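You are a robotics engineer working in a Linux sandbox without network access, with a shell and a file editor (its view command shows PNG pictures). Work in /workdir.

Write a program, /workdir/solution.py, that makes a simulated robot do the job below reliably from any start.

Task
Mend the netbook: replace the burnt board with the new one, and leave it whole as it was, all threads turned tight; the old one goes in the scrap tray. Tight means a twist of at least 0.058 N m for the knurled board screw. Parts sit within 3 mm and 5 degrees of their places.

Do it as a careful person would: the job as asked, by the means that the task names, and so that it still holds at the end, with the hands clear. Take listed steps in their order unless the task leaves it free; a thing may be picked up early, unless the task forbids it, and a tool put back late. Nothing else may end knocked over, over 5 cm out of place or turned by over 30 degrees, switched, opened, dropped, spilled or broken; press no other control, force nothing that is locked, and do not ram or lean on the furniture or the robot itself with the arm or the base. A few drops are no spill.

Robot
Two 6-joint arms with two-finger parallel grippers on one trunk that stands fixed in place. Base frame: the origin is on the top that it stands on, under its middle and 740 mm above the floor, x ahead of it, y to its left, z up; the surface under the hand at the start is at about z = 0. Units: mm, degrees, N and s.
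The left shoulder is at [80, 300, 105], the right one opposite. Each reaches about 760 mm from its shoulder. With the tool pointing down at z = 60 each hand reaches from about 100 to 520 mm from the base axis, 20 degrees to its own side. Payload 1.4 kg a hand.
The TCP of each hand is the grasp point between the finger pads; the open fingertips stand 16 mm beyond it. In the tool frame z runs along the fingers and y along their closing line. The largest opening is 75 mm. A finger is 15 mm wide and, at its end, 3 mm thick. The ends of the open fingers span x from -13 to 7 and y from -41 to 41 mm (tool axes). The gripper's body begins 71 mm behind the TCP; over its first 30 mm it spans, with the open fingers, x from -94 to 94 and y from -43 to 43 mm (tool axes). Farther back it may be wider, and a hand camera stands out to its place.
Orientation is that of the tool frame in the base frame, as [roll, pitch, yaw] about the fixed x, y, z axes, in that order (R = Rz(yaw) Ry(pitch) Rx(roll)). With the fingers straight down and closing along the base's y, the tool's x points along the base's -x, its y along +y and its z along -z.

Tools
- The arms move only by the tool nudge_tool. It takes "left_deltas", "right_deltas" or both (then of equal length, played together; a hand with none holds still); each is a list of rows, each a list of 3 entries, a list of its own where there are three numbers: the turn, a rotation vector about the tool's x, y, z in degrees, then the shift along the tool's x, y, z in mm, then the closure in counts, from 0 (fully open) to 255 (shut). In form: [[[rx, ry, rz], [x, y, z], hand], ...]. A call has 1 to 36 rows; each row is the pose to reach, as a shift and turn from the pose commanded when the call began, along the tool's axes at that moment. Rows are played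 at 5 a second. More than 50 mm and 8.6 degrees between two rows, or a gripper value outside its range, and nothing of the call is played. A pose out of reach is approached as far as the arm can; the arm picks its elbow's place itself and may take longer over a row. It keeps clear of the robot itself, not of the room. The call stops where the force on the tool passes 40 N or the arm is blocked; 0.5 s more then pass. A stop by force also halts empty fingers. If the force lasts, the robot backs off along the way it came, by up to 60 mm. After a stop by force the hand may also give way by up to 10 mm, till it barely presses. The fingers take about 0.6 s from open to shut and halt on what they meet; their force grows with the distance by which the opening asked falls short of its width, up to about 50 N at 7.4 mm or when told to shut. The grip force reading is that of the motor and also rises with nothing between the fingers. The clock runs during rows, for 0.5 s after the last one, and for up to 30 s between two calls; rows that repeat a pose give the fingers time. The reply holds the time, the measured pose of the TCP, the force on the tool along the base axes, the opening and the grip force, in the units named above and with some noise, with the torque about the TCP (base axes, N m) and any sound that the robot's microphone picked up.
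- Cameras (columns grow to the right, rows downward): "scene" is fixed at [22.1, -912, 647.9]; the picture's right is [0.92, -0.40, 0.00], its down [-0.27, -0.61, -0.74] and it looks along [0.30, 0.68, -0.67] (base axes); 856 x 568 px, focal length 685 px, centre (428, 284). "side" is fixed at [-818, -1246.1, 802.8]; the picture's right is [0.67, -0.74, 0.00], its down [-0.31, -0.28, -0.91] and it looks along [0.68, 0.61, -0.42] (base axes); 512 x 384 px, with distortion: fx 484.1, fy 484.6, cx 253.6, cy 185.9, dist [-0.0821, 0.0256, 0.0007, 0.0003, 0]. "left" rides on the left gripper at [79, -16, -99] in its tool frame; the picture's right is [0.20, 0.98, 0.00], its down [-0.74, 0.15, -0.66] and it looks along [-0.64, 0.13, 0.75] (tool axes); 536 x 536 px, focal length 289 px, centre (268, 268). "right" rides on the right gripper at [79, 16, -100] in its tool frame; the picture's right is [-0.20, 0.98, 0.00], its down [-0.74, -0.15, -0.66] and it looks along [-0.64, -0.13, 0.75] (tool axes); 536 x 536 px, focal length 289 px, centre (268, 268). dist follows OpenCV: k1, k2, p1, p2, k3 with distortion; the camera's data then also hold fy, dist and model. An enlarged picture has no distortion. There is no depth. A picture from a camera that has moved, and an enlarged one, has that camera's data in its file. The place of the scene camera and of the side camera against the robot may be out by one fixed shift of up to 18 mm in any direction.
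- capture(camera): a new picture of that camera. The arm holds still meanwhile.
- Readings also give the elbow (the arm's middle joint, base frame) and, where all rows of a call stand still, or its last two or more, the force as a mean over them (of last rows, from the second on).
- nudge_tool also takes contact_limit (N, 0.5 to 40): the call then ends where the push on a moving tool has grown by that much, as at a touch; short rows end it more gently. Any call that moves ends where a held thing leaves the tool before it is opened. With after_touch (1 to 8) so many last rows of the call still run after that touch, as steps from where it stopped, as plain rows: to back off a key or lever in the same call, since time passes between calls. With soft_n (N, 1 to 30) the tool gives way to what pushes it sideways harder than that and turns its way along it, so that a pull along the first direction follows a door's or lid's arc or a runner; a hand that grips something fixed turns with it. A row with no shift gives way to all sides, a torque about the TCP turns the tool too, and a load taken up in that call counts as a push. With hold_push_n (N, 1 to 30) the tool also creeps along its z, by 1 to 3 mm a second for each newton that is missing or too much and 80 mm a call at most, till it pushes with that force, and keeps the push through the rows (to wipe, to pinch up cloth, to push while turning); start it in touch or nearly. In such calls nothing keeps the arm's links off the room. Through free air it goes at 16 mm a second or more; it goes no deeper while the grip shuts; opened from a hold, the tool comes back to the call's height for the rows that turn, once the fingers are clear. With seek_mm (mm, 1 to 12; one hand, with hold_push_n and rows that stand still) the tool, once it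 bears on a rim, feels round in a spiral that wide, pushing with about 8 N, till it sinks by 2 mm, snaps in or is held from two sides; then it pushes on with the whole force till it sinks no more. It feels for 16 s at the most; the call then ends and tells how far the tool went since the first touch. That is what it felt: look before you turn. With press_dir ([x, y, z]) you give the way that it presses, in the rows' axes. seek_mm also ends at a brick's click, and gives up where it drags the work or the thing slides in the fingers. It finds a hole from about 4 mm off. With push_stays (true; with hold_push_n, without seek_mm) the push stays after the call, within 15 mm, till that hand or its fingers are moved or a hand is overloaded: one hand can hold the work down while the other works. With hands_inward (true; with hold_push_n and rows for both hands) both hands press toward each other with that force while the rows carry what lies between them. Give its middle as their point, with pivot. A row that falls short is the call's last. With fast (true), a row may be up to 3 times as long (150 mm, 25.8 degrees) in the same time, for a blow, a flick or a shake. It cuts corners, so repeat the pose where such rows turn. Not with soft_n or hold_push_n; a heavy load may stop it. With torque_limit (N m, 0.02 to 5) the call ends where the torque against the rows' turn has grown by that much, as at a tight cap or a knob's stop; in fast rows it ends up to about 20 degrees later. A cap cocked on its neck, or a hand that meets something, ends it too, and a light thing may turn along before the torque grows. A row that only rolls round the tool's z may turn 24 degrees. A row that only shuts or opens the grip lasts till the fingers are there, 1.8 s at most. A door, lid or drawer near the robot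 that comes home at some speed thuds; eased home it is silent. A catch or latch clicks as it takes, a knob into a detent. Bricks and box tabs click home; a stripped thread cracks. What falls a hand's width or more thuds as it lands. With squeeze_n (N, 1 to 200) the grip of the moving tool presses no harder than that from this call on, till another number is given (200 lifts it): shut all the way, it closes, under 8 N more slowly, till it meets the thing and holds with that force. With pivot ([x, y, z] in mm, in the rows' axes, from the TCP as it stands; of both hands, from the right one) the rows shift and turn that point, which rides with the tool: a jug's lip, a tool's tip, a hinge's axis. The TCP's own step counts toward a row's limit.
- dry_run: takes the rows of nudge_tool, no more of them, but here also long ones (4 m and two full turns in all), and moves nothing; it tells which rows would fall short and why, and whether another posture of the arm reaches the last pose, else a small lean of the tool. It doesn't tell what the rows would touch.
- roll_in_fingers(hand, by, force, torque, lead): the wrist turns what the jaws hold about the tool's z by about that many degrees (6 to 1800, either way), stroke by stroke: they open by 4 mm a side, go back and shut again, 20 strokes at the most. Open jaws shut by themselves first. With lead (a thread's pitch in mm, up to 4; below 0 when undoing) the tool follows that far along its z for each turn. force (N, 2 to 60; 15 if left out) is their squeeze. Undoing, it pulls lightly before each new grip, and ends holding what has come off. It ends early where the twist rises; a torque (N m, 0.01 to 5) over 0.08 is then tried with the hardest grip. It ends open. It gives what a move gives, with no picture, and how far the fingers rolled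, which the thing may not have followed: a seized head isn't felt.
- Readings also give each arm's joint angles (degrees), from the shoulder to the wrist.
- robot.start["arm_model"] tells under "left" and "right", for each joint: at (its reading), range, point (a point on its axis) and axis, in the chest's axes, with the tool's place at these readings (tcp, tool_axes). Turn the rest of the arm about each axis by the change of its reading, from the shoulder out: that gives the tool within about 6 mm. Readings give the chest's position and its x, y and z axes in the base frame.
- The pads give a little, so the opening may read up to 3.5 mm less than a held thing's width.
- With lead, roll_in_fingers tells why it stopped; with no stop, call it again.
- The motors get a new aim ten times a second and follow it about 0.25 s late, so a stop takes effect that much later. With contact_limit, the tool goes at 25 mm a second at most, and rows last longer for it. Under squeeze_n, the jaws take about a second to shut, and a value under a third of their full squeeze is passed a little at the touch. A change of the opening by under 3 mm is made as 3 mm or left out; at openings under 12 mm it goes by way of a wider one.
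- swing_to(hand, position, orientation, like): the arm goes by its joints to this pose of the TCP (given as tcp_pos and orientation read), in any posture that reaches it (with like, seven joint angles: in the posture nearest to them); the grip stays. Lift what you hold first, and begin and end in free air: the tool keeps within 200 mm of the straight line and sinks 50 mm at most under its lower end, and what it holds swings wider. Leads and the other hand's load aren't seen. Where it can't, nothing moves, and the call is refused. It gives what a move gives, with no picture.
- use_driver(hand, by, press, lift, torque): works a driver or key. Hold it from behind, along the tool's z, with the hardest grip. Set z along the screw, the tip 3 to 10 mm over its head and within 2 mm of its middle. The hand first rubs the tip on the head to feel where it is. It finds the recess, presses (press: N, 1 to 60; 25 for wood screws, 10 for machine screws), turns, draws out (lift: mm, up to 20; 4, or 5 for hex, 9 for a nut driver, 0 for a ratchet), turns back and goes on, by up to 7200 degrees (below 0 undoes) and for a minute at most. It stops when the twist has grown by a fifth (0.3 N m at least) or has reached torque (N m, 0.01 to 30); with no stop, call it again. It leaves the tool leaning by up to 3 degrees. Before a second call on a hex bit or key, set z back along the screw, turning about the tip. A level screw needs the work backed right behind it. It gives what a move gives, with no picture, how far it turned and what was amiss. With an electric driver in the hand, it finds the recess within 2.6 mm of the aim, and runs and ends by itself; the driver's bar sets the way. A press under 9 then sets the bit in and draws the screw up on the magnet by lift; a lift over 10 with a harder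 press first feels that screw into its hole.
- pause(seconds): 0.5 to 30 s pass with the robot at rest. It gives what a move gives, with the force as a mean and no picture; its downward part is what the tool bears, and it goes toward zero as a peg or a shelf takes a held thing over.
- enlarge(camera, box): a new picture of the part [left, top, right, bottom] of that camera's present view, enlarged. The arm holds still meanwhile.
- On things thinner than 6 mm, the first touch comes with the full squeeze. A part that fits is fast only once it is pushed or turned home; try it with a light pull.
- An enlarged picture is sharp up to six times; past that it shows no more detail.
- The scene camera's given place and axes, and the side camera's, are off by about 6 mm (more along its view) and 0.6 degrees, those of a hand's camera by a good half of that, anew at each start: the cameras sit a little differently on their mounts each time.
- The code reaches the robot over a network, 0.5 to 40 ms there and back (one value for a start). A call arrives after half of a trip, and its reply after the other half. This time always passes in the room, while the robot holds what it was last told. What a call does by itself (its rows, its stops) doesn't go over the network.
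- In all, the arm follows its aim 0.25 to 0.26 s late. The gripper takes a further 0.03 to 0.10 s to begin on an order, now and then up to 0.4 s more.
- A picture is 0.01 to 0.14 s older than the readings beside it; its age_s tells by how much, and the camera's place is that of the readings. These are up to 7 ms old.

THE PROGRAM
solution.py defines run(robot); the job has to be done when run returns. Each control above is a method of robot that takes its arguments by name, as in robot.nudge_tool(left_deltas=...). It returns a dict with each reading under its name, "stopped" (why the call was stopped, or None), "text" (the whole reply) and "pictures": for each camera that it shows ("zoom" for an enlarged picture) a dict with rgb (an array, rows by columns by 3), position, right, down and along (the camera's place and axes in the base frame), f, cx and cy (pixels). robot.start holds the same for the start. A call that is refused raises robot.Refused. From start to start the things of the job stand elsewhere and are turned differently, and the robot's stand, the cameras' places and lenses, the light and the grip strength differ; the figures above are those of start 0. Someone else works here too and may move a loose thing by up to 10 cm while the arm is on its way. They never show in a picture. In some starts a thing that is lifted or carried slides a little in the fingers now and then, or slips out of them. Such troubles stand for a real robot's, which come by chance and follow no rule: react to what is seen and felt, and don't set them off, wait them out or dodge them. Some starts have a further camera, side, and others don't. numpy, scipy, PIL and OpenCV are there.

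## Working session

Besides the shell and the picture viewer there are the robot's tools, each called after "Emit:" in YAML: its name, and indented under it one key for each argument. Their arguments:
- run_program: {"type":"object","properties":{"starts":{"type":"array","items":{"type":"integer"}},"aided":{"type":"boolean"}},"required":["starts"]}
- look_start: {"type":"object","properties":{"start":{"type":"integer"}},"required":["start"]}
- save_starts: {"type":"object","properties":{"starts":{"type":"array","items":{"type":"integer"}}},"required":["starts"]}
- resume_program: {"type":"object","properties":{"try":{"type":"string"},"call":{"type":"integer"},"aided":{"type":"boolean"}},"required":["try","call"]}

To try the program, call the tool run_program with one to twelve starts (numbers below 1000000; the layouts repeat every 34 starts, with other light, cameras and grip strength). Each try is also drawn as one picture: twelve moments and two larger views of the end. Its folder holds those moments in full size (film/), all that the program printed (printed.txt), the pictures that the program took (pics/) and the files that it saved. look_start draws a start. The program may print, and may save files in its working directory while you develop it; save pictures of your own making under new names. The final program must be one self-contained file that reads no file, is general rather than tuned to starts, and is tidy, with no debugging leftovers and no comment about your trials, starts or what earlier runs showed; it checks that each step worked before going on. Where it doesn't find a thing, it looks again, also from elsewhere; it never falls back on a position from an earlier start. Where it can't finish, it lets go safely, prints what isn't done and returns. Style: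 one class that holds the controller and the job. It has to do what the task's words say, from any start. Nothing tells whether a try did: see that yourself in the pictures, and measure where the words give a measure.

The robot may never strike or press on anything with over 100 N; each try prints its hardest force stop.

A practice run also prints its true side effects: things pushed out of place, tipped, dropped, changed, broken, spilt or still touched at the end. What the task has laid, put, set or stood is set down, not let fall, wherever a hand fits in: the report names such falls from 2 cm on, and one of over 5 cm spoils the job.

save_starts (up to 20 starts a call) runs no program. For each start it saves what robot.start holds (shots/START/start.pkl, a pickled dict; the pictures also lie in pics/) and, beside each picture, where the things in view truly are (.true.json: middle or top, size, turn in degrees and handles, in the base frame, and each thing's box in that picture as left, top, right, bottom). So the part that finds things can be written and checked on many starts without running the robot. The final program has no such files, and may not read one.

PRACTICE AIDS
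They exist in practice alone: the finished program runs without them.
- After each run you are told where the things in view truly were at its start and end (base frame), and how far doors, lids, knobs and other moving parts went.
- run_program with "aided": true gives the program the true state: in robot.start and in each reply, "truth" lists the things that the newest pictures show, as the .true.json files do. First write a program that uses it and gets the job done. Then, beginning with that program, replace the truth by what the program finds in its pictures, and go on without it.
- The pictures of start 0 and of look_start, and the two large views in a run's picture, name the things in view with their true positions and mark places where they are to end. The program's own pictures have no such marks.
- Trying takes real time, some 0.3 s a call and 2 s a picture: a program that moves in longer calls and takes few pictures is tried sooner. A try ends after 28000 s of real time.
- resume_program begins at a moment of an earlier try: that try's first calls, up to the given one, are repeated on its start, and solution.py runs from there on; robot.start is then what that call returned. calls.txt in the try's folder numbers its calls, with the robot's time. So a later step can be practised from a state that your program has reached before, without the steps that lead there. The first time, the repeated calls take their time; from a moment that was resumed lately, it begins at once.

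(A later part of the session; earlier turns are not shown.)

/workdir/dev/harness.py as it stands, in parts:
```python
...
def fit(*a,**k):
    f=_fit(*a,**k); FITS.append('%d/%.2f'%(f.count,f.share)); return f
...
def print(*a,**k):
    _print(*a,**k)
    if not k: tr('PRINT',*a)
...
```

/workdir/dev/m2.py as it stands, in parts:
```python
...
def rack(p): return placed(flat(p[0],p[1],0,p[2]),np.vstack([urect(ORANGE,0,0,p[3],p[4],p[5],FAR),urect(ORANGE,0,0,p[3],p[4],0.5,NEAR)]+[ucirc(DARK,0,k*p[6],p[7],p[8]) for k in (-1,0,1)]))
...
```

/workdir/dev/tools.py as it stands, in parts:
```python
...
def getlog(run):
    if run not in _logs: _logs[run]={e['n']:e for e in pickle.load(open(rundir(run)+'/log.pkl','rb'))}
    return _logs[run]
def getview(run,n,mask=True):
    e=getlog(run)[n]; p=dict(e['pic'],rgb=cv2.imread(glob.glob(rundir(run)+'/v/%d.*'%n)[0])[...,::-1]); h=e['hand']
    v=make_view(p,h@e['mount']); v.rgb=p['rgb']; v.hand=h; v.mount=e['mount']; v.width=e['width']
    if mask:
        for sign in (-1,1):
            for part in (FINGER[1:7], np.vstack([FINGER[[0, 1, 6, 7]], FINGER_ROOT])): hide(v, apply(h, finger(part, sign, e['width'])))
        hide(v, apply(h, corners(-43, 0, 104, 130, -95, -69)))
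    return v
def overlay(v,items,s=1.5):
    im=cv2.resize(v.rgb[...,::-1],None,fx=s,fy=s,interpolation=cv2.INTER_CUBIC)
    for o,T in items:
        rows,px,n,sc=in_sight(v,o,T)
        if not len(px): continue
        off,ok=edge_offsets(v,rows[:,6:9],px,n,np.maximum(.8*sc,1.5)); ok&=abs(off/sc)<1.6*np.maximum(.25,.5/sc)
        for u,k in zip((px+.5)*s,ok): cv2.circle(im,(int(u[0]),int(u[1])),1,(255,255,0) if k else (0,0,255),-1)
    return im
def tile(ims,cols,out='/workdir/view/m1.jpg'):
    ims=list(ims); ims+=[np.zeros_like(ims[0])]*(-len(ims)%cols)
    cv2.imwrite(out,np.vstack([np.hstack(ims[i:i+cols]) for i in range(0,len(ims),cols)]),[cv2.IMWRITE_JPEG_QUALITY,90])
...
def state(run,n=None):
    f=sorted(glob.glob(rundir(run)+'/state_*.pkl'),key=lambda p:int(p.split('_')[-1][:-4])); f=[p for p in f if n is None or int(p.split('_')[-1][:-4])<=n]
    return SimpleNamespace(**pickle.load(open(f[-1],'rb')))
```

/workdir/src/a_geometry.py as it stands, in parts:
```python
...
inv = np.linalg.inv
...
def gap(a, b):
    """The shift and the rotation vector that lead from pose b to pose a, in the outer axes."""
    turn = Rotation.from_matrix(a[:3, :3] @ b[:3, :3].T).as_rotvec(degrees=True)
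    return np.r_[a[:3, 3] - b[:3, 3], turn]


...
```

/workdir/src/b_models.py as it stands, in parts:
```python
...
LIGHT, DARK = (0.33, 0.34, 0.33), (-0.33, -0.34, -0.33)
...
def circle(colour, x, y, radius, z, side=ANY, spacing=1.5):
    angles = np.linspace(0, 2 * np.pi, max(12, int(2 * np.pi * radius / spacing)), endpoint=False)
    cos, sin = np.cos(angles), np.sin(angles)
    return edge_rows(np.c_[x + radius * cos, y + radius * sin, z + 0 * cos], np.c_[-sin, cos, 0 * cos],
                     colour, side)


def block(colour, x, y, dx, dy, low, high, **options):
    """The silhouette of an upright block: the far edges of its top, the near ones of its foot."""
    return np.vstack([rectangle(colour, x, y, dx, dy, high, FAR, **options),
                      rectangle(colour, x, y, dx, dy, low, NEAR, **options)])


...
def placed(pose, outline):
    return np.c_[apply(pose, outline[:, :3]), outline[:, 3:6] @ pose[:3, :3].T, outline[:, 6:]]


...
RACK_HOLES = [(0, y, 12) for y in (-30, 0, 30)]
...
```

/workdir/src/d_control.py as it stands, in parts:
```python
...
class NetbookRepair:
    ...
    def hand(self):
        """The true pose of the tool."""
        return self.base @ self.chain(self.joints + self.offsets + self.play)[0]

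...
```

```bash
cd /workdir; cat src/f_handling.py
```

```text
    # -------------------------------------------------------------------- handling parts

    def line_up(self, goal, tolerance, item=None, landmark=None, radius=50):
        """Look and correct until the hand is at the goal, which is a function of what is seen."""
        for attempt in range(10):
            self.observe(item, landmark)
            miss = gap(goal(), self.hand)
            sideways = norm(miss[:2]) + radius * np.radians(abs(miss[5]))
            if max(sideways, abs(miss[2]) / 2.5, norm(miss[3:5]) / 2.5) < tolerance * (1 + attempt / 8):
                return
            self.creep(goal())
        raise RuntimeError('the hand does not come to rest at its aim')

    def within_reach(self, hand):
        return min(self.freedom(hand), self.freedom(raised(hand, max(0, CRUISE - hand[2, 3])))) > 2

    def choose_grip(self, part, pose, goals, leans=range(0, 45, 5)):
        """The most upright grip (the tool in the part's axes, and the width) that also reaches a goal."""
        for lean in leans:
            for *place, width in part.grips:
                grip = pinch(*place, lean)
                if self.within_reach(pose @ grip) and (not goals or self.goal_for(grip, goals) is not None):
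                    return grip, width
        return None

    def goal_for(self, grip, goals):
        return next((goal for goal in goals if tilt_of(grip) < 18 and self.within_reach(goal @ grip)), None)

    def hold(self, item, width, squeeze):
        self.fingers(0, squeeze_n=squeeze)
        if not -4 < self.width - width < 2:
            self.fingers(width + 8)
            raise RuntimeError('the fingers did not close properly on the %s' % item.name)
        self.load, self.grip, self.held_width = item, inv(self.hand) @ item.pose, self.width
        item.seated = False

    def let_go(self):
        self.relax()
        self.load = None
        self.fingers(min(self.width + 9, WIDEST))
        self.move(raised(self.hand, 30))

    def pick(self, part, goals=()):
        """Find a part, grip it and lift it clear."""
        if not part.seated:
            self.find(part)
        choice = self.choose_grip(part, part.pose, goals) or self.choose_grip(part, part.pose, ())
        if not choice:
            raise RuntimeError('the %s is out of reach' % part.name)
        grip, width = choice
        self.travel(raised(part.pose @ grip, 32))
        self.opening = width + (8 if part.seated and width > 40 else 14)
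        seated, part.seated = part.seated, False
        self.observe(part)
        part.seated = seated
        self.move(raised(part.pose @ grip, 15))
        self.line_up(lambda: raised(part.pose @ grip, 15), 1.5, part, radius=20)
        self.move(part.pose @ grip, 5)
        self.line_up(lambda: part.pose @ grip, 0.8, part, radius=20)
        self.hold(part, width, 35)
        self.move(raised(self.hand, 14), 3)
        self.observe()

    def set_down(self, pose):
        """Lower the load until it rests about at this pose, and let go."""
        part = self.load
        self.move(raised(pose @ inv(self.grip), 6), 6)
        self.press(3, 16)
        self.let_go()
        self.observe(part)

    def free_place(self, goals):
        """A pose on the bare table for the load that wastes little room, and from where it reaches a goal."""
        part = self.load
        places = [flat(*self.shoulder, 0, angle) @ flat(radius) for radius in range(175, 400, 14)
                  for angle in range(-120, 71, 3)]
        turns = [flat(yaw=yaw) for yaw in range(-180, 180, 15)]
        poses = [place @ turn for place in places if place[0, 3] < 60 and place[1, 3] < 280 for turn in turns]
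        room = self.room_for(part, poses)
        for index in np.argsort(0.1 * room.mean(axis=1) - np.minimum(room.min(axis=1), 22)):
            hand = poses[index] @ inv(self.grip)
            if (room[index].min() > 10 and self.freedom(hand) > 8 and self.within_reach(hand)
                    and self.choose_grip(part, poses[index], goals, [0])):
                return poses[index]
        raise RuntimeError('there is no free place for the %s' % part.name)

    def park(self, goals):
        """Set the load down on the bare table."""
        for _ in range(4):
            pose = self.free_place(goals)
            self.travel(raised(pose @ inv(self.grip), 42))
            self.update_map(self.observe())
            if self.room_for(self.load, [pose]).min() > 6:
                return self.set_down(pose)
        raise RuntimeError('the places chosen for the %s were not free' % self.load.name)

    def fetch(self, part, goals):
        """Get a part into the hand so that it can be put at one of the goals, and give that goal."""
        for _ in range(3):
            if not self.load:
                self.pick(part, goals)
            goal = self.goal_for(inv(self.grip), goals)
            if goal is not None:
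                return goal
            self.park(goals)
        raise RuntimeError('no grip brings the %s to its place' % part.name)

    def set_aside(self, part):
        if not self.load:
            self.pick(part, [part.seat] * part.seated)
        self.park([part.seat])

    def clear_rack(self):
        """Move the new board if it lies on the screw rack or hard to reach, and find the rack."""
        if not self.load:
            self.find(self.new)
        if (self.load or self.rack.pose is None or not self.choose_grip(self.new, self.new.pose, [self.new.seat])
                or np.all(np.abs(apply(inv(self.new.pose) @ self.rack.pose, RACK_HOLES)) < (75, 90, 50), axis=1).any()):
            self.set_aside(self.new)
        self.find(self.rack)
        self.rack.pose = flat(*self.rack.pose[:2, 3], 0, yaw_of(self.rack.pose))

    def scrap(self):
        """Lay the burnt board in the scrap tray."""
        if not self.load:
            self.find(self.tray)
        goal = self.fetch(self.burnt, [self.tray.pose @ flat(0, 0, 4, yaw) for yaw in (0, 180)])
        inside = inv(self.tray.pose) @ goal
        self.travel(raised(goal @ inv(self.grip), 40))
        try:
            self.line_up(lambda: raised(self.tray.pose @ inside @ inv(self.grip), 36), 3, self.tray)
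        except RuntimeError:
            if self.load:
                self.park(())
            raise
        self.set_down(self.tray.pose @ inside)
        self.observe(self.tray)
        rim = apply(inv(self.tray.pose) @ self.burnt.pose, self.burnt.solids[0])
        if np.any(np.abs(rim) > (68, 81, 16)):
            raise RuntimeError('the burnt board does not lie flat in the tray')

    def is_home(self, part):
        miss = gap(part.pose, part.seat)
        return norm(miss[:2]) < 2.3 and miss[2] < (2.2 if part.push else 1.4) and norm(miss[3:]) < 3

    def install(self, part):
        """Put a part onto its pins or into its guides, and press until its catch takes if it has one."""
        self.fetch(part, [part.seat])
        self.travel(raised(part.seat @ inv(self.grip), 25))
        self.observe()
        self.move(raised(part.seat @ inv(self.grip), 9), 6)
        self.line_up(lambda: raised(part.seat @ inv(self.grip), 8), 0.7)
        fast = self.press(4, 14) or not part.push
        self.observe()
        if not fast and part.pose[2, 3] - part.seat[2, 3] < 3:
            touching = self.command
            fast = self.press(part.push, 15)
            self.send(self.straight(self.command, touching, 5))
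            self.observe()
        if not (fast and self.is_home(part)):
            raise RuntimeError('the %s did not go home' % part.name)
        self.let_go()
        self.observe(part)
        part.seated = self.is_home(part)
        if not part.seated:
            raise RuntimeError('the %s does not sit in its place' % part.name)
```

```bash
cd /workdir; cat src/g_screws.py src/h_job.py
```

```text
    # ---------------------------------------------------------------------------- screws

    def see_head(self, screw, radius=4):
        """Measure a screw's place and turn in an enlarged picture. Gives by how much it had turned."""
        view = self.look(screw.pose[:3, 3], 5)
        view.hidden[:] = 0
        pose = find_cross(view, screw.pose, radius)
        if pose is None:
            raise RuntimeError('the %s is not where it should be' % screw.name)
        ray = pose[:3, 3] - view.camera[:3, 3]
        trust = (1, 1, 1) if screw is self.load else (1, 1, 0.05)
        pose[:3, 3] += ray * np.dot(trust * ray, screw.pose[:3, 3] - pose[:3, 3]) / np.dot(trust * ray, ray)
        turn, screw.pose = wrap(yaw_of(pose) - yaw_of(screw.pose)), pose
        if screw is self.load:
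            self.grip = inv(self.hand) @ pose
        return turn

    @staticmethod
    def on_head(hole, height, yaw):
        """The tool's pose for gripping a screw whose head stands this high over its hole."""
        return pinch(hole[0], hole[1], hole[2] + max(2.3, height + 1.5), yaw)

    def stroke_ends(self, hole):
        """The least and the greatest yaw of the strokes at this hole."""
        middle = self.bearing(hole)
        middle += np.mean([self.joints_for(self.on_head(hole, 0, middle + turn))[5] for turn in (-100, 100)])
        return middle - STROKE / 2, middle + STROKE / 2

    def straddle(self, screw, hole, height, yaw, landmark=None):
        """Bring the open fingers round the head of a screw."""
        self.travel(raised(self.on_head(hole, height, yaw), 20))
        self.fingers(19)
        self.line_up(lambda: raised(self.on_head(hole, height, yaw), 16), 1.8, landmark=landmark, radius=5)
        screw.pose = flat(*hole) @ flat(z=height + HEAD)
        self.see_head(screw)
        height = screw.pose[2, 3] - hole[2] - HEAD
        self.move(self.on_head(hole, height, yaw), 5)
        self.line_up(lambda: self.on_head(hole, height, yaw), 0.7, landmark=landmark, radius=5)
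        self.see_head(screw)

    def roll(self, hole, heights, yaws, opening, **limits):
        """Shut or open the fingers, and then turn them about a screw's axis. Gives the yaw that they reach."""
        count = int(abs(yaws[1] - yaws[0]) / (23 if opening else 16)) + 2
        rows = [self.aim_for(self.on_head(hole, height, yaw))
                for height, yaw in np.linspace((heights[0], yaws[0]), (heights[1], yaws[1]), count)[1:]]
        self.opening = opening
        self.send([self.command] + rows, fast=True, squeeze_n=55, **limits)
        return np.mean(yaws) + wrap(yaw_of(self.hand) - np.mean(yaws))

    def stroke(self, screw, hole, start, end, **limits):
        """Turn a screw, let go and turn back. Tells whether it resisted."""
        height = screw.pose[2, 3] - hole[2] - HEAD
        after = float(np.clip(height + PITCH * (end - start) / 360, 0, PITCH * TURNS))
        reached = self.roll(hole, (height, after), (start, end), 0, **limits)
        stopped = self.reply['stopped']
        if not 6 < self.width < 12:
            raise RuntimeError('the fingers lost the head of the %s' % screw.name)
        self.roll(hole, (after, after), (reached, start), 19)
        screw.pose = flat(*hole) @ flat(z=after + HEAD, yaw=yaw_of(screw.pose) + reached - start)
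        self.line_up(lambda: self.on_head(hole, after, start), 1.5, radius=0)
        return abs(self.see_head(screw)) > 20 or bool(stopped)

    def twist(self, hole, yaw):
        """Turn a seated screw on in small steps until it is well tight. Gives the twist beyond the wrist's friction."""
        idle, turning = [], []
        for step in range(26):
            self.roll(hole, (0, 0), (yaw - 6 * step, yaw - 6 * step - 6), 19 if step < 6 else 0)
            (idle if step < 6 else turning).append(self.reply['right_moment'][2])
            if len(turning) >= 4 and np.mean(turning[-4:]) - np.mean(idle) > 1.6 * TIGHT:
                break
        return np.mean(turning[-max(4, len(turning) // 2):]) - np.mean(idle)

    def lift_screw(self, screw, landmark=None):
        """Grip the screw between the fingers and pull lightly. Tells whether it came out."""
        self.hold(screw, 10, 45)
        pose = screw.pose
        self.observe(landmark=landmark)
        screw.pose = pose
        self.see_head(screw)
        start = self.hand
        for _ in range(5):
            self.send([raised(self.command, 2)])
            if self.upthrust < -9:
                break
        self.see_head(screw)
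        if screw.pose[2, 3] - pose[2, 3] < 4:
            self.move(start)
            self.load, screw.pose = None, pose
            self.fingers(19)
            return False
        self.move(raised(start, 20), 5)
        return True

    def insert(self, hole, yaw, depth, landmark=None):
        """Put the shank of the screw in the fingers this deep into a hole.

        Where it meets the rim instead, the touch tells how far along the line of sight the hole truly is.
        """
        screw, aim, touches = self.load, hole, []

        def above(height, shift=(0, 0)):
            upright = flat(*aim, yaw) @ flat(*shift, height + SHANK + HEAD)
            return upright @ flat(yaw=-yaw_of(inv(self.grip))) @ inv(self.grip)

        self.travel(above(12))
        self.observe(landmark=landmark)
        self.see_head(screw)
        for shift in SEARCH:
            self.move(above(3, shift), 5)
            self.line_up(lambda: above(2.8, shift), 0.4, landmark=landmark, radius=0)
            self.press(3, depth + 6)
            camera = self.observe(landmark=landmark).camera[:3, 3]
            self.see_head(screw)
            touches.append(screw.pose[2, 3] - HEAD - SHANK - hole[2])
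            if touches[-1] < max(0, *touches) - 0.65 * depth:
                return
            aim = hole + (camera - hole) * max(touches) / (camera - hole)[2]
            self.move(raised(self.hand, 5), 5)
        raise RuntimeError('the %s does not go into its hole' % screw.name)

    def undo(self, index):
        """Unscrew a screw from the burnt board and stand it in the rack."""
        screw, hole = self.screws[index], apply(self.burnt.pose, SCREW_HOLES[index])
        if not self.load:
            low, high = self.stroke_ends(hole)
            self.straddle(screw, hole, 0, low)
            left = TURNS - max(0, screw.pose[2, 3] - hole[2] - HEAD - 0.8) / PITCH
            while left > 0 or not self.lift_screw(screw):
                if left < -3:
                    raise RuntimeError('the %s does not come loose' % screw.name)
                self.stroke(screw, hole, low, high)
                left -= STROKE / 360
        stand = apply(self.rack.pose, RACK_HOLES[index])
        self.insert(stand, self.bearing(stand), SHANK, self.rack)
        self.let_go()
        self.observe(landmark=self.rack)
        screw.pose = flat(*stand) @ flat(z=HEAD)
        self.see_head(screw)

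    def set_screw(self, index):
        """Take a screw from the rack and stand it in its hole in the new board."""
        screw, hole = self.screws[index], apply(self.new.pose, SCREW_HOLES[index])
        if not self.load:
            stand = apply(self.rack.pose, RACK_HOLES[index])
            self.straddle(screw, stand, 0, self.bearing(stand), self.rack)
            if not self.lift_screw(screw, self.rack):
                raise RuntimeError('the %s does not come out of the rack' % screw.name)
        self.insert(hole, self.bearing(hole), SHANK - PITCH * TURNS)
        self.let_go()

    def tighten(self, index):
        """Turn a screw down onto the new board, and then tight."""
        screw, hole = self.screws[index], apply(self.new.pose, SCREW_HOLES[index])
        low, high = self.stroke_ends(hole)
        self.straddle(screw, hole, PITCH * TURNS, high)
        for _ in range(18):
            if self.stroke(screw, hole, high, low, torque_limit=0.07) and screw.pose[2, 3] - hole[2] - HEAD < 1.5:
                screw.twist = self.twist(hole, high)
                if screw.twist > 1.15 * TIGHT:
                    return self.fingers(19)
                self.fingers(19)
                self.straddle(screw, hole, 0, high)
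        raise RuntimeError('the %s does not draw tight' % screw.name)

    # ------------------------------------------------------------------------------- job

    def get_ready(self):
        """Calibrate the camera, find the netbook, and calibrate the arm by looking at it from all sides."""
        self.base, self.offsets, self.play, self.samples = np.eye(4), np.zeros(6), np.zeros(6), []
        self.opening = WIDEST
        for radius, angle in ((230, -62), (230, -85), (230, 50), (300, -70)):
            self.travel(flat(*self.shoulder, 0, angle) @ downward(radius, 0, 100, -28))
            if self.calibrate_camera():
                break
        else:
            raise RuntimeError('the camera does not see the fingers clearly')
        for radius, angle in ((210, 0), (210, 25), (210, -25), (290, 0)):
            self.travel(flat(*self.shoulder, 0, angle) @ downward(radius, 0, 140, 0))
            view = self.look()
            guesses = candidates(view, NETBOOK, 0, 20, self.hand[:2, 3], 180, range(-180, 180, 3))
            found = max((fit(view, NETBOOK, pose, (10, 4), 8, self.hand[:3, 3]) for pose in guesses),
                        key=lambda found: found.count)
            if found.share > 0.5 and found.count > 400:
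                break
        else:
            raise RuntimeError('the netbook is nowhere to be seen')
        hand = inv(found.pose) @ self.hand
        self.base = inv(flat(*found.pose[:2, 3], 0, yaw_of(found.pose)))
        self.learn(hand)
        self.map_middle = self.shoulder
        views = []
        for place in ((-20, 0, 125, -45), (20, 20, 80, -90), (0, 0, 70, 0), (0, -40, 70, 45), (0, 60, 100, 90)):
            self.travel(downward(*place))
            views.append(self.look())
            self.take_bearings(views[-1], slack=(4, 2), reach=6)
        ring = rectangle(LIGHT, 0, 0, 230, 310, 0, spacing=5)
        self.table_tint = np.median(np.vstack([tint(sample(view.image, in_sight(view, ring, np.eye(4))[1]))
                                               for view in views]), axis=0)
        for view in views:
            self.update_map(view)

    def survey(self):
        """Look round for bare table, the tray, the rack and the new board."""
        for place in self.lookouts()[6::-1]:
            view = self.look_at(*place)
            for item in (self.new, self.rack, self.tray):
                if view and item.pose is None:
                    self.spot(view, item, place)

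    def inspect(self):
        """Check from above that all parts sit in their places."""
        self.travel(downward(0, 10, 110, -90))
        self.fingers(WIDEST)
        view = self.observe()
        for part in (self.new, self.cooler, self.battery):
            self.refit(view, part)
            miss = gap(part.pose, part.seat)
            if norm(miss[:3]) > 3 or norm(miss[3:]) > 5:
                raise RuntimeError('the %s is out of its place' % part.name)

    def steps(self):
        steps = [('finding the netbook', self.get_ready), ('looking round', self.survey),
                 ('clearing the screw rack', self.clear_rack),
                 ('taking the battery out', self.set_aside, self.battery),
                 ('taking the cooler off', self.set_aside, self.cooler)]
        steps += [('undoing screw %d' % (index + 1), self.undo, index) for index in range(3)]
        steps += [('scrapping the burnt board', self.scrap), ('fitting the new board', self.install, self.new)]
        for index in range(3):
            steps += [('setting screw %d' % (index + 1), self.set_screw, index),
                      ('tightening screw %d' % (index + 1), self.tighten, index)]
        return steps + [('fitting the cooler', self.install, self.cooler),
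                        ('fitting the battery', self.install, self.battery), ('the last check', self.inspect)]

    def attempt(self, name, action, *arguments):
        """Do a step, and again if something goes wrong. Tells whether it worked."""
        for _ in range(6):
            try:
                if self.opening == 0 and not self.load:
                    self.fingers(self.width + 11)
                action(*arguments)
                return True
            except (RuntimeError, self.robot.Refused) as trouble:
                print('Trouble in %s: %s.' % (name, trouble))
        return False

    def withdraw(self):
        """Set down whatever is still held, and lift the hand clear."""
        if self.load:
            self.press(3, CRUISE + 20)
            self.let_go()
        self.move(raised(self.hand, max(0, 100 - self.hand[2, 3])))

    def repair(self):
        steps = self.steps()
        while steps and self.attempt(*steps[0]):
            steps.pop(0)
        self.attempt('withdrawing', self.withdraw)
        print('Not done: %s.' % ', '.join(step[0] for step in steps) if steps else 'The netbook is mended.')


def run(robot):
    NetbookRepair(robot).repair()
```

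```bash
cd /workdir; cat dev/harness.py dev/x.py dev/build.sh dev/ed.py; cat dev/tools.py; cat dev/tr.sh dev/trouble.sh; ls; ls dev; ls runs | tail -20 2>/dev/null
```

```text
# ======== development harness
import pickle, time, os, traceback, sys
np.set_printoptions(precision=2,suppress=True,linewidth=220)
TR=open('trace.txt','w',buffering=1); SPY=[None]
def tr(*a): print(SPY[0].n,*a,file=TR)
class Spy:
    def __init__(s,robot,n=0): s._r=robot; s.start=robot.start; s.Refused=robot.Refused; s.n=n; s.log=[]; s.job=None; s.truth=None; SPY[0]=s
    def __getattr__(s,name):
        def call(**k):
            j=s.job; cmd=j.command.copy(); s.n+=1
            r=getattr(s._r,name)(**k); s.truth=r.get('truth')
            e=dict(n=s.n,name=name,args=k,cmd=cmd,reply={a:b for a,b in r.items() if a not in('pictures','text') and not a.startswith('left')})
            if r.get('heard') or r.get('stopped'): tr('!!',r.get('heard'),r.get('stopped'))
            odd=[l for l in r['text'].split('\n') if l and not l.startswith(('left_','right_','clock','chest','right joints allow','heard'))]
            if odd and name not in ('capture','enlarge'): tr('??',odd)
            if r.get('pictures'):
                p=dict(list(r['pictures'].values())[0]); os.makedirs('v',exist_ok=True); cv2.imwrite('v/%d.jpg'%s.n,p.pop('rgb')[...,::-1],[cv2.IMWRITE_JPEG_QUALITY,96,cv2.IMWRITE_JPEG_SAMPLING_FACTOR,0x111111])
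                e.update(pic=p,hand=j.hand,mount=j.mount,joints=j.joints,width=j.width)
            s.log.append(e); return r
        return call
    def true(s,name): return [(t['centre'],t['yaw'],t['tilt']) for t in s.truth or [] if name in t['name'] and 'centre' in t]
def P6(T): return None if T is None else np.r_[T[:3,3],tilt_of(T),yaw_of(T)]
FITS=[]
_fit=fit
def fit(*a,**k):
    f=_fit(*a,**k); FITS.append('%d/%.2f'%(f.count,f.share)); return f
def traced(name,after):
    if not hasattr(NetbookRepair,name): return
    orig=getattr(NetbookRepair,name)
    def w(j,*a,**k):
        n=len(FITS); pre=SimpleNamespace(hand=j.hand,grip=j.grip,n=SPY[0].n,poses=[getattr(x,'pose',None) for x in a])
        try: r=orig(j,*a,**k)
        except RuntimeError as e: tr('  ',name,'FAILED',e,FITS[n:][-6:]); raise
        tr('  ',name,*after(j,pre,a,r,' '.join(FITS[n:][-6:]))); return r
    setattr(NetbookRepair,name,w)
traced('calibrate_camera',lambda j,p,a,r,f:(f,j.mount[:3,3]))
traced('take_bearings',lambda j,p,a,r,f:(f,gap(j.hand,p.hand),'at',P6(j.hand)))
traced('refit',lambda j,p,a,r,f:(a[1].name,f,gap(a[1].pose,p.poses[1]),'at',P6(a[1].pose)))
traced('spot',lambda j,p,a,r,f:(a[1].name,r,f,P6(a[1].pose) if r else ''))
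traced('see_head',lambda j,p,a,r,f:(f,gap(a[0].pose,p.poses[0]),'at',P6(a[0].pose),'grip',j.grip[:3,3] if j.load else ''))
traced('line_up',lambda j,p,a,r,f:('calls',SPY[0].n-p.n,gap(a[0](),j.hand)))
traced('press',lambda j,p,a,r,f:(a,'calls',SPY[0].n-p.n,gap(j.hand,p.hand)[:3],'F',j.reply['right_contact_force'],'over %.1f'%(j.read[2,3]-j.command[2,3]),r))
traced('travel',lambda j,p,a,r,f:(P6(a[0]),'miss',gap(a[0],j.hand)[:3],'lag',j.lag,'F',j.reply['right_contact_force']))
traced('hold',lambda j,p,a,r,f:(a[0].name,j.width,j.reply['right_finger_force']))
traced('roll',lambda j,p,a,r,f:(P6(j.hand),j.width,j.reply['right_finger_force'],'F',j.reply['right_contact_force'],'Mz',j.reply['right_moment'][2],'t',j.reply['clock']))
traced('tighten',lambda j,p,a,r,f:('twist',getattr(j.screws[a[0]],'twist',None)))
traced('free_place',lambda j,p,a,r,f:(P6(r),j.room_for(j.load,[r]).min()))
traced('twist',lambda j,p,a,r,f:(r,'calls',SPY[0].n-p.n))
_print=print
def print(*a,**k):
    _print(*a,**k)
    if not k: tr('PRINT',*a)
traced('lift_screw',lambda j,p,a,r,f:(r,))
def checkpoint(job,label):
    pickle.dump({k:v for k,v in vars(job).items() if k!='robot'},open('state_%d.pkl'%job.robot.n,'wb')); tr('## checkpoint',label,'t',job.reply['clock'])
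def session(robot,body,resume=None):
    spy=Spy(robot,resume[1] if resume else 0)
    if resume:
        job=NetbookRepair.__new__(NetbookRepair); vars(job).update(pickle.load(open('/workdir/runs/%s/state_%d.pkl'%resume,'rb'))); job.robot=spy
        for items,m in (([job.battery],BATTERY),([job.cooler],COOLER),([job.burnt,job.new],BOARD),([job.rack],RACK),([job.tray],TRAY),(job.screws,SCREW)):
            for it in items: vars(it).update(m)
    else: job=NetbookRepair(spy)
    spy.job=job; t=time.time()
    try: body(job)
    except Exception: print(traceback.format_exc()[-200:]); tr(traceback.format_exc())
    checkpoint(job,'end'); pickle.dump(spy.log,open('log.pkl','wb')); print('real time',round(time.time()-t),'cpu',round(time.process_time()))
def whole(j,until=None,skip=()):
    j.done=getattr(j,'done',[])
    for step in j.steps():
        if step[0] in j.done or any(s in step[0] for s in skip): continue
        tr('====',step[0])
        if not j.attempt(*step): print('GAVE UP at',step[0]); checkpoint(j,'gave up'); j.attempt('withdrawing',j.withdraw); return
        j.done.append(step[0]); checkpoint(j,'after '+step[0])
        if until and until in step[0]: return
    j.withdraw(); print('mended; twists',[round(float(getattr(s,'twist',0)),3) for s in j.screws])
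def run(robot): session(robot,whole)
#!/bin/bash
# usage: build.sh [extra dev files...]
cd /workdir; cat src/*.py "$@" > solution.py; python3 -m py_compile solution.py
import re
def sub(f,a,b):
    p='/workdir/src/'+[x for x in __import__('os').listdir('/workdir/src') if x.startswith(f)][0] if len(f)==1 else f
    s=open(p).read(); assert s.count(a)==1,(f,a,s.count(a)); open(p,'w').write(s.replace(a,b))
def method(f,name,text):
    """replace a whole def (method or function)"""
    p='/workdir/src/'+[x for x in __import__('os').listdir('/workdir/src') if x.startswith(f)][0]
    L=open(p).read().split('\n'); i=[k for k,l in enumerate(L) if re.match(r'(    )?def %s\('%name,l)]; assert len(i)==1,name
    i=i[0]; ind=len(L[i])-len(L[i].lstrip()); k=i+1
    while k<len(L) and (not L[k].strip() or len(L[k])-len(L[k].lstrip())>ind): k+=1
    while not L[k-1].strip(): k-=1
    L[i:k]=text.strip('\n').split('\n') if text else []; open(p,'w').write('\n'.join(L))
import pickle,json,time,glob,sys
for f in sorted(glob.glob('/workdir/src/[abc]_*.py')): exec(open(f).read())
np.set_printoptions(precision=2,suppress=True,linewidth=200)
_logs={}
def rundir(run): return glob.glob('/workdir/runs/%s*'%run)[0] if not glob.glob('/workdir/runs/%s'%run) else '/workdir/runs/%s'%run
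def getlog(run):
    if run not in _logs: _logs[run]={e['n']:e for e in pickle.load(open(rundir(run)+'/log.pkl','rb'))}
    return _logs[run]
def getview(run,n,mask=True):
    e=getlog(run)[n]; p=dict(e['pic'],rgb=cv2.imread(glob.glob(rundir(run)+'/v/%d.*'%n)[0])[...,::-1]); h=e['hand']
    v=make_view(p,h@e['mount']); v.rgb=p['rgb']; v.hand=h; v.mount=e['mount']; v.width=e['width']
    if mask:
        for sign in (-1,1):
            for part in (FINGER[1:7], np.vstack([FINGER[[0, 1, 6, 7]], FINGER_ROOT])): hide(v, apply(h, finger(part, sign, e['width'])))
        hide(v, apply(h, corners(-43, 0, 104, 130, -95, -69)))
    return v
def overlay(v,items,s=1.5):
    im=cv2.resize(v.rgb[...,::-1],None,fx=s,fy=s,interpolation=cv2.INTER_CUBIC)
    for o,T in items:
        rows,px,n,sc=in_sight(v,o,T)
        if not len(px): continue
        off,ok=edge_offsets(v,rows[:,6:9],px,n,np.maximum(.8*sc,1.5)); ok&=abs(off/sc)<1.6*np.maximum(.25,.5/sc)
        for u,k in zip((px+.5)*s,ok): cv2.circle(im,(int(u[0]),int(u[1])),1,(255,255,0) if k else (0,0,255),-1)
    return im
def tile(ims,cols,out='/workdir/view/m1.jpg'):
    ims=list(ims); ims+=[np.zeros_like(ims[0])]*(-len(ims)%cols)
    cv2.imwrite(out,np.vstack([np.hstack(ims[i:i+cols]) for i in range(0,len(ims),cols)]),[cv2.IMWRITE_JPEG_QUALITY,90])
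def shape_fit(views,fn,x0,spans=(5,3,2,1,.8),prior=.02):
    """fn(x)->outline with a constant number of rows"""
    x=np.array(x0,float)
    for span in spans:
        O=fn(x); O=np.c_[O,np.arange(len(O))]; M=[]
        for v in views:
            rows,px,n,sc=in_sight(v,O,np.eye(4))
            if len(rows)==0: continue
            off,ok=edge_offsets(v,rows[:,6:9],px,n,np.maximum(span*sc,1.5)); M.append((v,rows[ok,10].astype(int),(px+off[:,None]*n)[ok],n[ok],sc[ok]))
        def res(y):
            P=fn(y)[:,:3]; return np.concatenate([np.sum((project(v,P[i])[0]-e)*n,1)/sc for v,i,e,n,sc in M]+[(y-x0)*prior])
        s=least_squares(res,x,loss='cauchy',f_scale=span/4); x=s.x
    return x,len(s.fun),float(np.median(abs(s.fun)))
def urect(col,x,y,dx,dy,z,side=ANY,n=20,trim=.08,omit=()):
    O=rectangle(col,0,0,1,1,0,side,trim,(1-2*trim)/n,omit); O[:,:3]=O[:,:3]*[dx,dy,1]+[x,y,z]; return O
def ucirc(col,x,y,r,z,side=ANY):
    O=circle(col,0,0,1,0,side,.3); O[:,:3]=O[:,:3]*r+[x,y,z]; return O
import re
def trace_poses(run,what):
    """(n, pose, hand) for each refit of this thing in a trace"""
    out=[]; hands={}
    for l in open(rundir(run)+'/trace.txt'):
        m=re.match(r'(\d+) +take_bearings .* at \[(.*)\]',l)
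        if m: hands[int(m[1])]=np.array(m[2].split(),float)
        m=re.match(r'(\d+) +refit %s .* at \[(.*)\]'%what,l)
        if m: p=np.array(m[2].split(),float); out.append((int(m[1]),flat(*p[:3],p[4]),int(m[1]) not in hands))
    return out
def good_views(run,least=500,lo=0,hi=9999,step=1):
    """views of the netbook with their camera corrected"""
    out=[]; last=None
    for l in open(rundir(run)+'/trace.txt'):
        m=re.match(r'(\d+) +take_bearings (\d+)/\S+ \[.* at \[(.*)\]',l)
        if m and int(m[2])>least and lo<=int(m[1])<=hi:
            p=np.array(m[3].split(),float)
            if last is None or norm(p-last)>12:
                last=p; v=getview(run,int(m[1])); f=fit(v,np.vstack([CASE,placed(BOARD['seat'],BOARD['outline'])]),np.eye(4),(4,2),6,v.hand[:3,3]); v.camera=inv(f.pose)@v.camera; v.n=int(m[1])
                if f.share>.55: out.append(v)
    return out[::step]
def state(run,n=None):
    f=sorted(glob.glob(rundir(run)+'/state_*.pkl'),key=lambda p:int(p.split('_')[-1][:-4])); f=[p for p in f if n is None or int(p.split('_')[-1][:-4])<=n]
    return SimpleNamespace(**pickle.load(open(f[-1],'rb')))
#!/bin/bash
# tr.sh run from to [grep -v pattern]
awk -v a=$2 -v b=$3 '$1>=a && $1<=b' /workdir/runs/$1/trace.txt | grep -v "${4:-xxxxx}" | sed -e 's/  */ /g; s/\[ /[/g; s/take_bearings/tb/' | cut -c1-150
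#!/bin/bash
# trouble.sh run pattern before after
grep -B${3:-6} -A${4:-2} "PRINT.*$2" /workdir/runs/$1/trace.txt | sed -e 's/  */ /g; s/\[ /[/g; s/take_bearings/tb/; s/ lag \[[^]]*\]//' | cut -c1-150
__pycache__
dev
pics
runs
shots
solution.py
src
start0
view
arm1.py
arm2.py
ba.py
ba1.pkl
ba2.pkl
ba2.py
build.sh
calls.py
common.py
ed.py
fing.pkl
fing.py
fing2.py
harness.py
lag.py
lib0.py
m2.py
m3.py
mont.py
o1.py
ortho.py
r1.pkl
r1.py
reach.py
refine.py
showmap.py
src_old
stiff.py
summ.py
t1.py
t2.py
t3.py
t4.py
t5.py
t6.py
t7.py
t8.py
t9.py
tools.py
tr.sh
trouble.sh
x.py
x1.py
x2.py
x3.py
x4.py
x5.py
x6.py
x7.py
021_start1
021_start2
022_start104
022_start105
022_start109
022_start110
022_start112
022_start125
023_start107
023_start108
023_start113
023_start117
023_start119
023_start123
023_start124
023_start126
023_start128
023_start131
023_start133
023_start135
```

```bash
cd /workdir; grep -n "====\|PRINT" runs/023_start113/trace.txt | head -40; dev/trouble.sh 023_start113 "Trouble" 10 1 | head -60
```

```text
1:0 ==== finding the netbook
16:14 ==== looking round
39:28 ==== clearing the screw rack
77:73 ==== taking the battery out
99:95 ==== taking the cooler off
119:116 ==== undoing screw 1
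199:204 ==== undoing screw 2
349:420 PRINT Trouble in undoing screw 2: the screw 2 does not go into its hole.
448:607 PRINT Trouble in undoing screw 2: the screw 2 does not go into its hole.
475:654 PRINT Trouble in undoing screw 2: the hand does not come to rest at its aim.
563:816 PRINT Trouble in undoing screw 2: the hand does not come to rest at its aim.
617:911 PRINT Trouble in undoing screw 2: the hand does not come to rest at its aim.
706:1083 PRINT Trouble in undoing screw 2: the hand does not come to rest at its aim.
707:1083 PRINT GAVE UP at undoing screw 2
711:1090 PRINT real time 977 cpu 40
403 line_up calls 11 [-0.24 0.17 0.22 0.06 0.15 -0.02]
406 press (3, 12.0) calls 3 [0.07 0.75 -2.66] F [4.5, 6.9, 6.6] over 2.3 False
407 tb 84/0.65 [0.56 0.14 0.18 0.02 -0.04 0. ] at [-36.37 267.58 33.68 0.53 54.01]
408 see_head 56/1.00 56/1.00 [-0. 0. -0. 0. 0. -0.49] at [-36.97 266.61 29.46 0.42 -136.23] grip [1.17 -0.06 4.21]
411 tb 82/0.66 [-0.88 0.55 -0.48 0.01 0.1 0.11] at [-40.31 262.83 34.64 0.32 54.02]
413 tb 83/0.66 [-0.22 0.01 -0.23 -0.03 -0. -0.01] at [-39.32 263.99 36.95 0.3 54.01]
413 line_up calls 3 [-0.07 -0.09 -0.48 0.06 0.1 -0.02]
417 press (3, 12.0) calls 4 [0.45 -0.54 -4.19] F [2.7, 5.0, 4.7] over 1.7 False
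418 tb 82/0.66 [-0.48 0.43 0.68 0.15 0.07 0.04] at [-39.34 263.89 33.43 0.19 54.06]
419 see_head 56/1.00 56/1.00 [-0. -0. -0. 0. 0. -0.03] at [-39.97 262.91 29.22 0.1 -136.21] grip [1.17 -0.06 4.21]
420 PRINT Trouble in undoing screw 2: the screw 2 does not go into its hole.
421 travel [-38.45 265.26 45.91 0.18 53.99] miss [0.26 1.14 -0.72] F [1.3, -0.3, 1.3]
--
589 tb 83/0.67 [0.14 -0.63 -1.06 -0.19 0.01 -0.15] at [-38.65 261.33 34.52 0.25 53.64]
591 tb 84/0.70 [1.28 -0.27 0.42 0.06 -0.16 -0.25] at [-38.04 262.64 36.93 0.3 53.69]
593 tb 82/0.66 [-0.42 -0.02 -0.37 -0.02 0.08 0.07] at [-40.35 262.64 35.19 0.31 53.96]
595 tb 83/0.66 [0.17 0.34 0.46 0.11 0.01 0.01] at [-38.69 264.52 36.98 0.27 53.97]
597 tb 81/0.66 [-0.1 -0.1 -0.41 -0.09 0.05 -0.02] at [-40.59 262.07 34.07 0.3 54.15]
599 tb 83/0.67 [0.16 0.16 0.4 0.06 -0.01 0.07] at [-38.82 264.18 36.9 0.16 54.12]
599 line_up calls 11 [-0.53 -0.24 -0.52 0.03 -0.05 -0.13]
604 press (3, 12.0) calls 5 [0.17 -0.82 -3.84] F [2.3, 2.2, 5.8] over 3.6 False
605 tb 82/0.66 [-0.75 0.12 0.42 0.05 0.09 0.14] at [-39.39 263.49 33.48 0.35 54.16]
606 see_head 56/1.00 56/1.00 [0. 0. 0. -0. -0. -0.19] at [-40.04 262.49 29.28 0.38 -137.67] grip [1.16 -0.06 4.21]
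607 PRINT Trouble in undoing screw 2: the screw 2 does not go into its hole.
608 travel [-38.45 265.26 45.91 0.18 53.99] miss [-0.4 2.69 -0.82] F [-0.4, 0.1, 1.1]
--
637 tb 84/0.66 [0.59 -0.05 0.18 0.02 -0.1 -0.12] at [-37. 265.17 36.58 0.27 54.01]
639 tb 83/0.67 [0.85 -0.88 -0.12 -0.14 -0.07 -0.12] at [-38.64 264.69 34.52 0.46 54.09]
641 tb 84/0.65 [-0.39 0.49 0.03 0.06 0. 0.1 ] at [-37.63 265.94 36.5 0.35 53.99]
643 tb 82/0.65 [-1.08 0.54 -0.47 -0.05 0.09 0.17] at [-39.14 265.29 34.6 0.23 54.06]
645 tb 83/0.65 [0. -0.06 -0.12 -0.05 -0.01 -0.03] at [-38.93 265.64 35.43 0.05 54.03]
647 tb 84/0.66 [0.1 0.24 0.57 0.13 -0.07 -0.08] at [-37.22 265.53 37.16 0.33 53.95]
649 tb 83/0.67 [-0.26 -0.19 -0.32 -0.09 0.03 0.05] at [-38. 264.02 35.17 0.35 53.9 ]
651 tb 85/0.64 [1.06 -0.37 0.38 0.04 -0.2 -0.13] at [-36.32 266.07 37.87 0.6 53.86]
653 tb 83/0.66 [-0.77 -0.05 -0.19 -0.07 0.11 0.1 ] at [-38.91 264.29 35.21 0.18 53.87]
654 line_up FAILED the hand does not come to rest at its aim ['82/0.65', '83/0.65', '84/0.66', '83/0.67', '85/0.64', '83/0.66']
654 PRINT Trouble in undoing screw 2: the hand does not come to rest at its aim.
655 travel [-38.45 265.26 45.91 0.18 53.99] miss [-0.8 2.19 -1.18] F [0.2, 0.1, 1.4]
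--
799 tb 84/0.67 [0.68 -0.41 0.15 -0.01 -0.09 -0.1 ] at [-36.37 266.12 35.62 0.43 53.97]
801 tb 83/0.65 [-0.1 -0.49 -0.46 -0.06 0.02 -0.04] at [-37.86 265.88 34.68 0.51 54.12]
803 tb 83/0.64 [-0.93 1.03 -0.3 0.03 0.11 0.22] at [-38.01 266.66 35.35 0.03 54.14]
805 tb 85/0.62 [-0.23 0.09 0.86 0.06 -0. 0.1 ] at [-35.74 268.65 39.22 0.35 53.94]
807 tb 83/0.66 [-0.5 0.12 -0.55 -0.07 0.04 0.02] at [-38.15 265.81 34.19 0.25 53.96]
809 tb 84/0.66 [0.37 -0.04 0.04 -0.1 -0.02 -0.07] at [-37.08 265.7 35.01 0.23 53.8 ]
811 tb 86/0.65 [1.4 -0.76 0.14 -0.03 -0.21 -0.25] at [-35.45 266.32 37.55 0.7 53.75]
813 tb 83/0.66 [-0.37 -0.39 -0.37 -0.04 0.06 -0.05] at [-37.93 265.17 35.35 0.25 54. ]
815 tb 85/0.63 [0.34 0.16 0.42 0.13 -0.06 -0. ] at [-36.28 267.16 37.87 0.55 54. ]
816 line_up FAILED the hand does not come to rest at its aim ['85/0.62', '83/0.66', '84/0.66', '86/0.65', '83/0.66', '85/0.63']
816 PRINT Trouble in undoing screw 2: the hand does not come to rest at its aim.
817 travel [-38.45 265.27 45.91 0.18 53.99] miss [-1.6 2.39 -0.67] F [0.0, 0.7, 1.3]
--
894 tb 83/0.68 [0.7 -0.76 -0.49 -0.12 -0.05 -0.26] at [-38.01 263.22 35.08 0.45 53.96]
896 tb 84/0.69 [0.57 -0.47 0.18 -0.04 -0.06 -0.05] at [-38.22 263.91 36.32 0.52 54.01]
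898 tb 84/0.64 [-0.87 0.78 0.49 0.12 0.11 0.22] at [-37.51 265.67 38.76 0.42 54.03]
900 tb 83/0.66 [0.01 -0.19 -0.12 -0.03 0.01 -0.08] at [-39.39 263.52 35.96 0.13 54.05]
902 tb 84/0.66 [0.63 -0.16 0.33 0.02 -0.08 -0.02] at [-37.87 265.36 36.63 0.19 54.03]
904 tb 82/0.66 [-0.11 -0.52 -0.6 -0.1 0.04 -0.15] at [-40.63 262.57 34.53 0.74 53.69]
906 tb 84/0.63 [-0.46 0.78 0.43 0.1 0.06 0.06] at [-38.12 266.44 38.49 0.41 53.74]
908 tb 82/0.67 [-0.49 0.58 -0.07 0.01 0.02 0.26] at [-39.32 263.7 35.05 0.24 54.2 ]
```

```bash
cd /workdir; cat dev/t9.py | head -60; nproc; free -g; df -h /workdir
```

```text
exec(open('/workdir/dev/tools.py').read()); exec(open('/workdir/src/d_control.py').read())
run,s='017_start0',0
j=NetbookRepair(SimpleNamespace(start=pickle.load(open('/workdir/shots/%d/start.pkl'%s,'rb')))); L=getlog(run); M=j.mount.copy()
d=[]
for n in sorted(L):
    e=L[n]
    if e['name']=='nudge_tool': j.take(e['reply']); rows=len(e['args']['right_deltas'])
    elif 'pic' in e:
        d.append((n,rows,*(np.array(e['pic']['position'])-(j.read@M)[:3,3]),e['pic'].get('age_s',0)))
        if len(d)<2: print(e['reply'],e['pic'])
d=np.array(d); m=norm(d[:,2:5],axis=1); print(np.percentile(m,[10,50,90,99,100])); print(d[np.argsort(-m)[:8]])
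D=pickle.load(open('/tmp/D.pkl','rb'))
for k in range(6):
    X=np.array([[(c1-c0)[k],(c0-q0)[k],1] for n,q0,c0,q1,c1,t0,t1 in D]); y=np.array([(q1-q0)[k] for n,q0,c0,q1,c1,t0,t1 in D])
    ok=abs(X[:,0])<1.5; w=np.linalg.lstsq(X[ok],y[ok],rcond=None)[0]; print(k,w,np.std((X@w-y)[ok]),np.std(y[ok]),np.std(X[ok],axis=0))
2
               total        used        free      shared  buff/cache   available
Mem:               3           0           3           0           0           3
Swap:              0           0           0
Filesystem      Size  Used Avail Use% Mounted on
/dev/vda        252G  6.2G   75G   8% /
```

```bash
cd /workdir; cat > dev/r2.py <<'E'
exec(open('/workdir/dev/tools.py').read())
def rack_views(run,count=8):
    L=getlog(run); st=state(run)
    ns=[n for n,e in L.items() if e['name']=='enlarge' and abs(e['args']['box'][2]-e['args']['box'][0]-233)<3]
    # corrected hand from the trace
    out=[]
    for n in ns[::max(1,len(ns)//count)]:
        v=getview(run,n); v.n=n; out.append(v)
    return out,st.rack.pose
if __name__=='__main__':
    ims=[]
    for run in ('023_start113','023_start131','023_start117'):
        vs,pose=rack_views(run,3)
        for v in vs[:3]:
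            O=np.vstack([block((0.6,-1,0),0,0,32.2,90.2,0,12,trim=4)]+[circle(DARK,x,y,2.05,z,spacing=0.5) for x,y,z in RACK_HOLES])
            f=fit(v,placed(pose,O),np.eye(4),(1.5,.7),4,v.hand[:3,3]); print(run,v.n,f.count,f.share,gap(inv(f.pose)@v.hand,v.hand))
            ims.append(overlay(v,[(O,f.pose@pose)],0.9))
    tile(ims,3)
E
python3 dev/r2.py
```

```text
023_start113 177 187 0.9689119170984456 [ 2.28  1.6  -1.48 -1.14  0.14 -0.17]
023_start113 532 77 0.4031413612565445 [ 0.4   0.    0.82  0.04 -0.09 -0.05]
023_start113 807 161 0.875 [ 2.8   0.06  0.14 -0.59  0.12 -0.18]
023_start131 179 187 0.9639175257731959 [ 3.83  3.25 -1.06 -0.86  0.04 -0.05]
023_start131 374 64 0.3516483516483517 [ 0.26 -2.01  1.14  0.1   0.05 -0.18]
023_start131 488 162 0.84375 [ 2.84 -0.01  0.84 -0.63  0.01 -0.12]
023_start117 187 171 0.9771428571428571 [-0.15  2.51 -3.29 -1.6   0.07  0.11]
023_start117 296 135 0.75 [ 0.31  0.88 -0.96 -0.17 -0.55 -0.22]
023_start117 461 99 0.5789473684210527 [-0.19  0.28 -0.44  0.   -0.16 -0.03]
```

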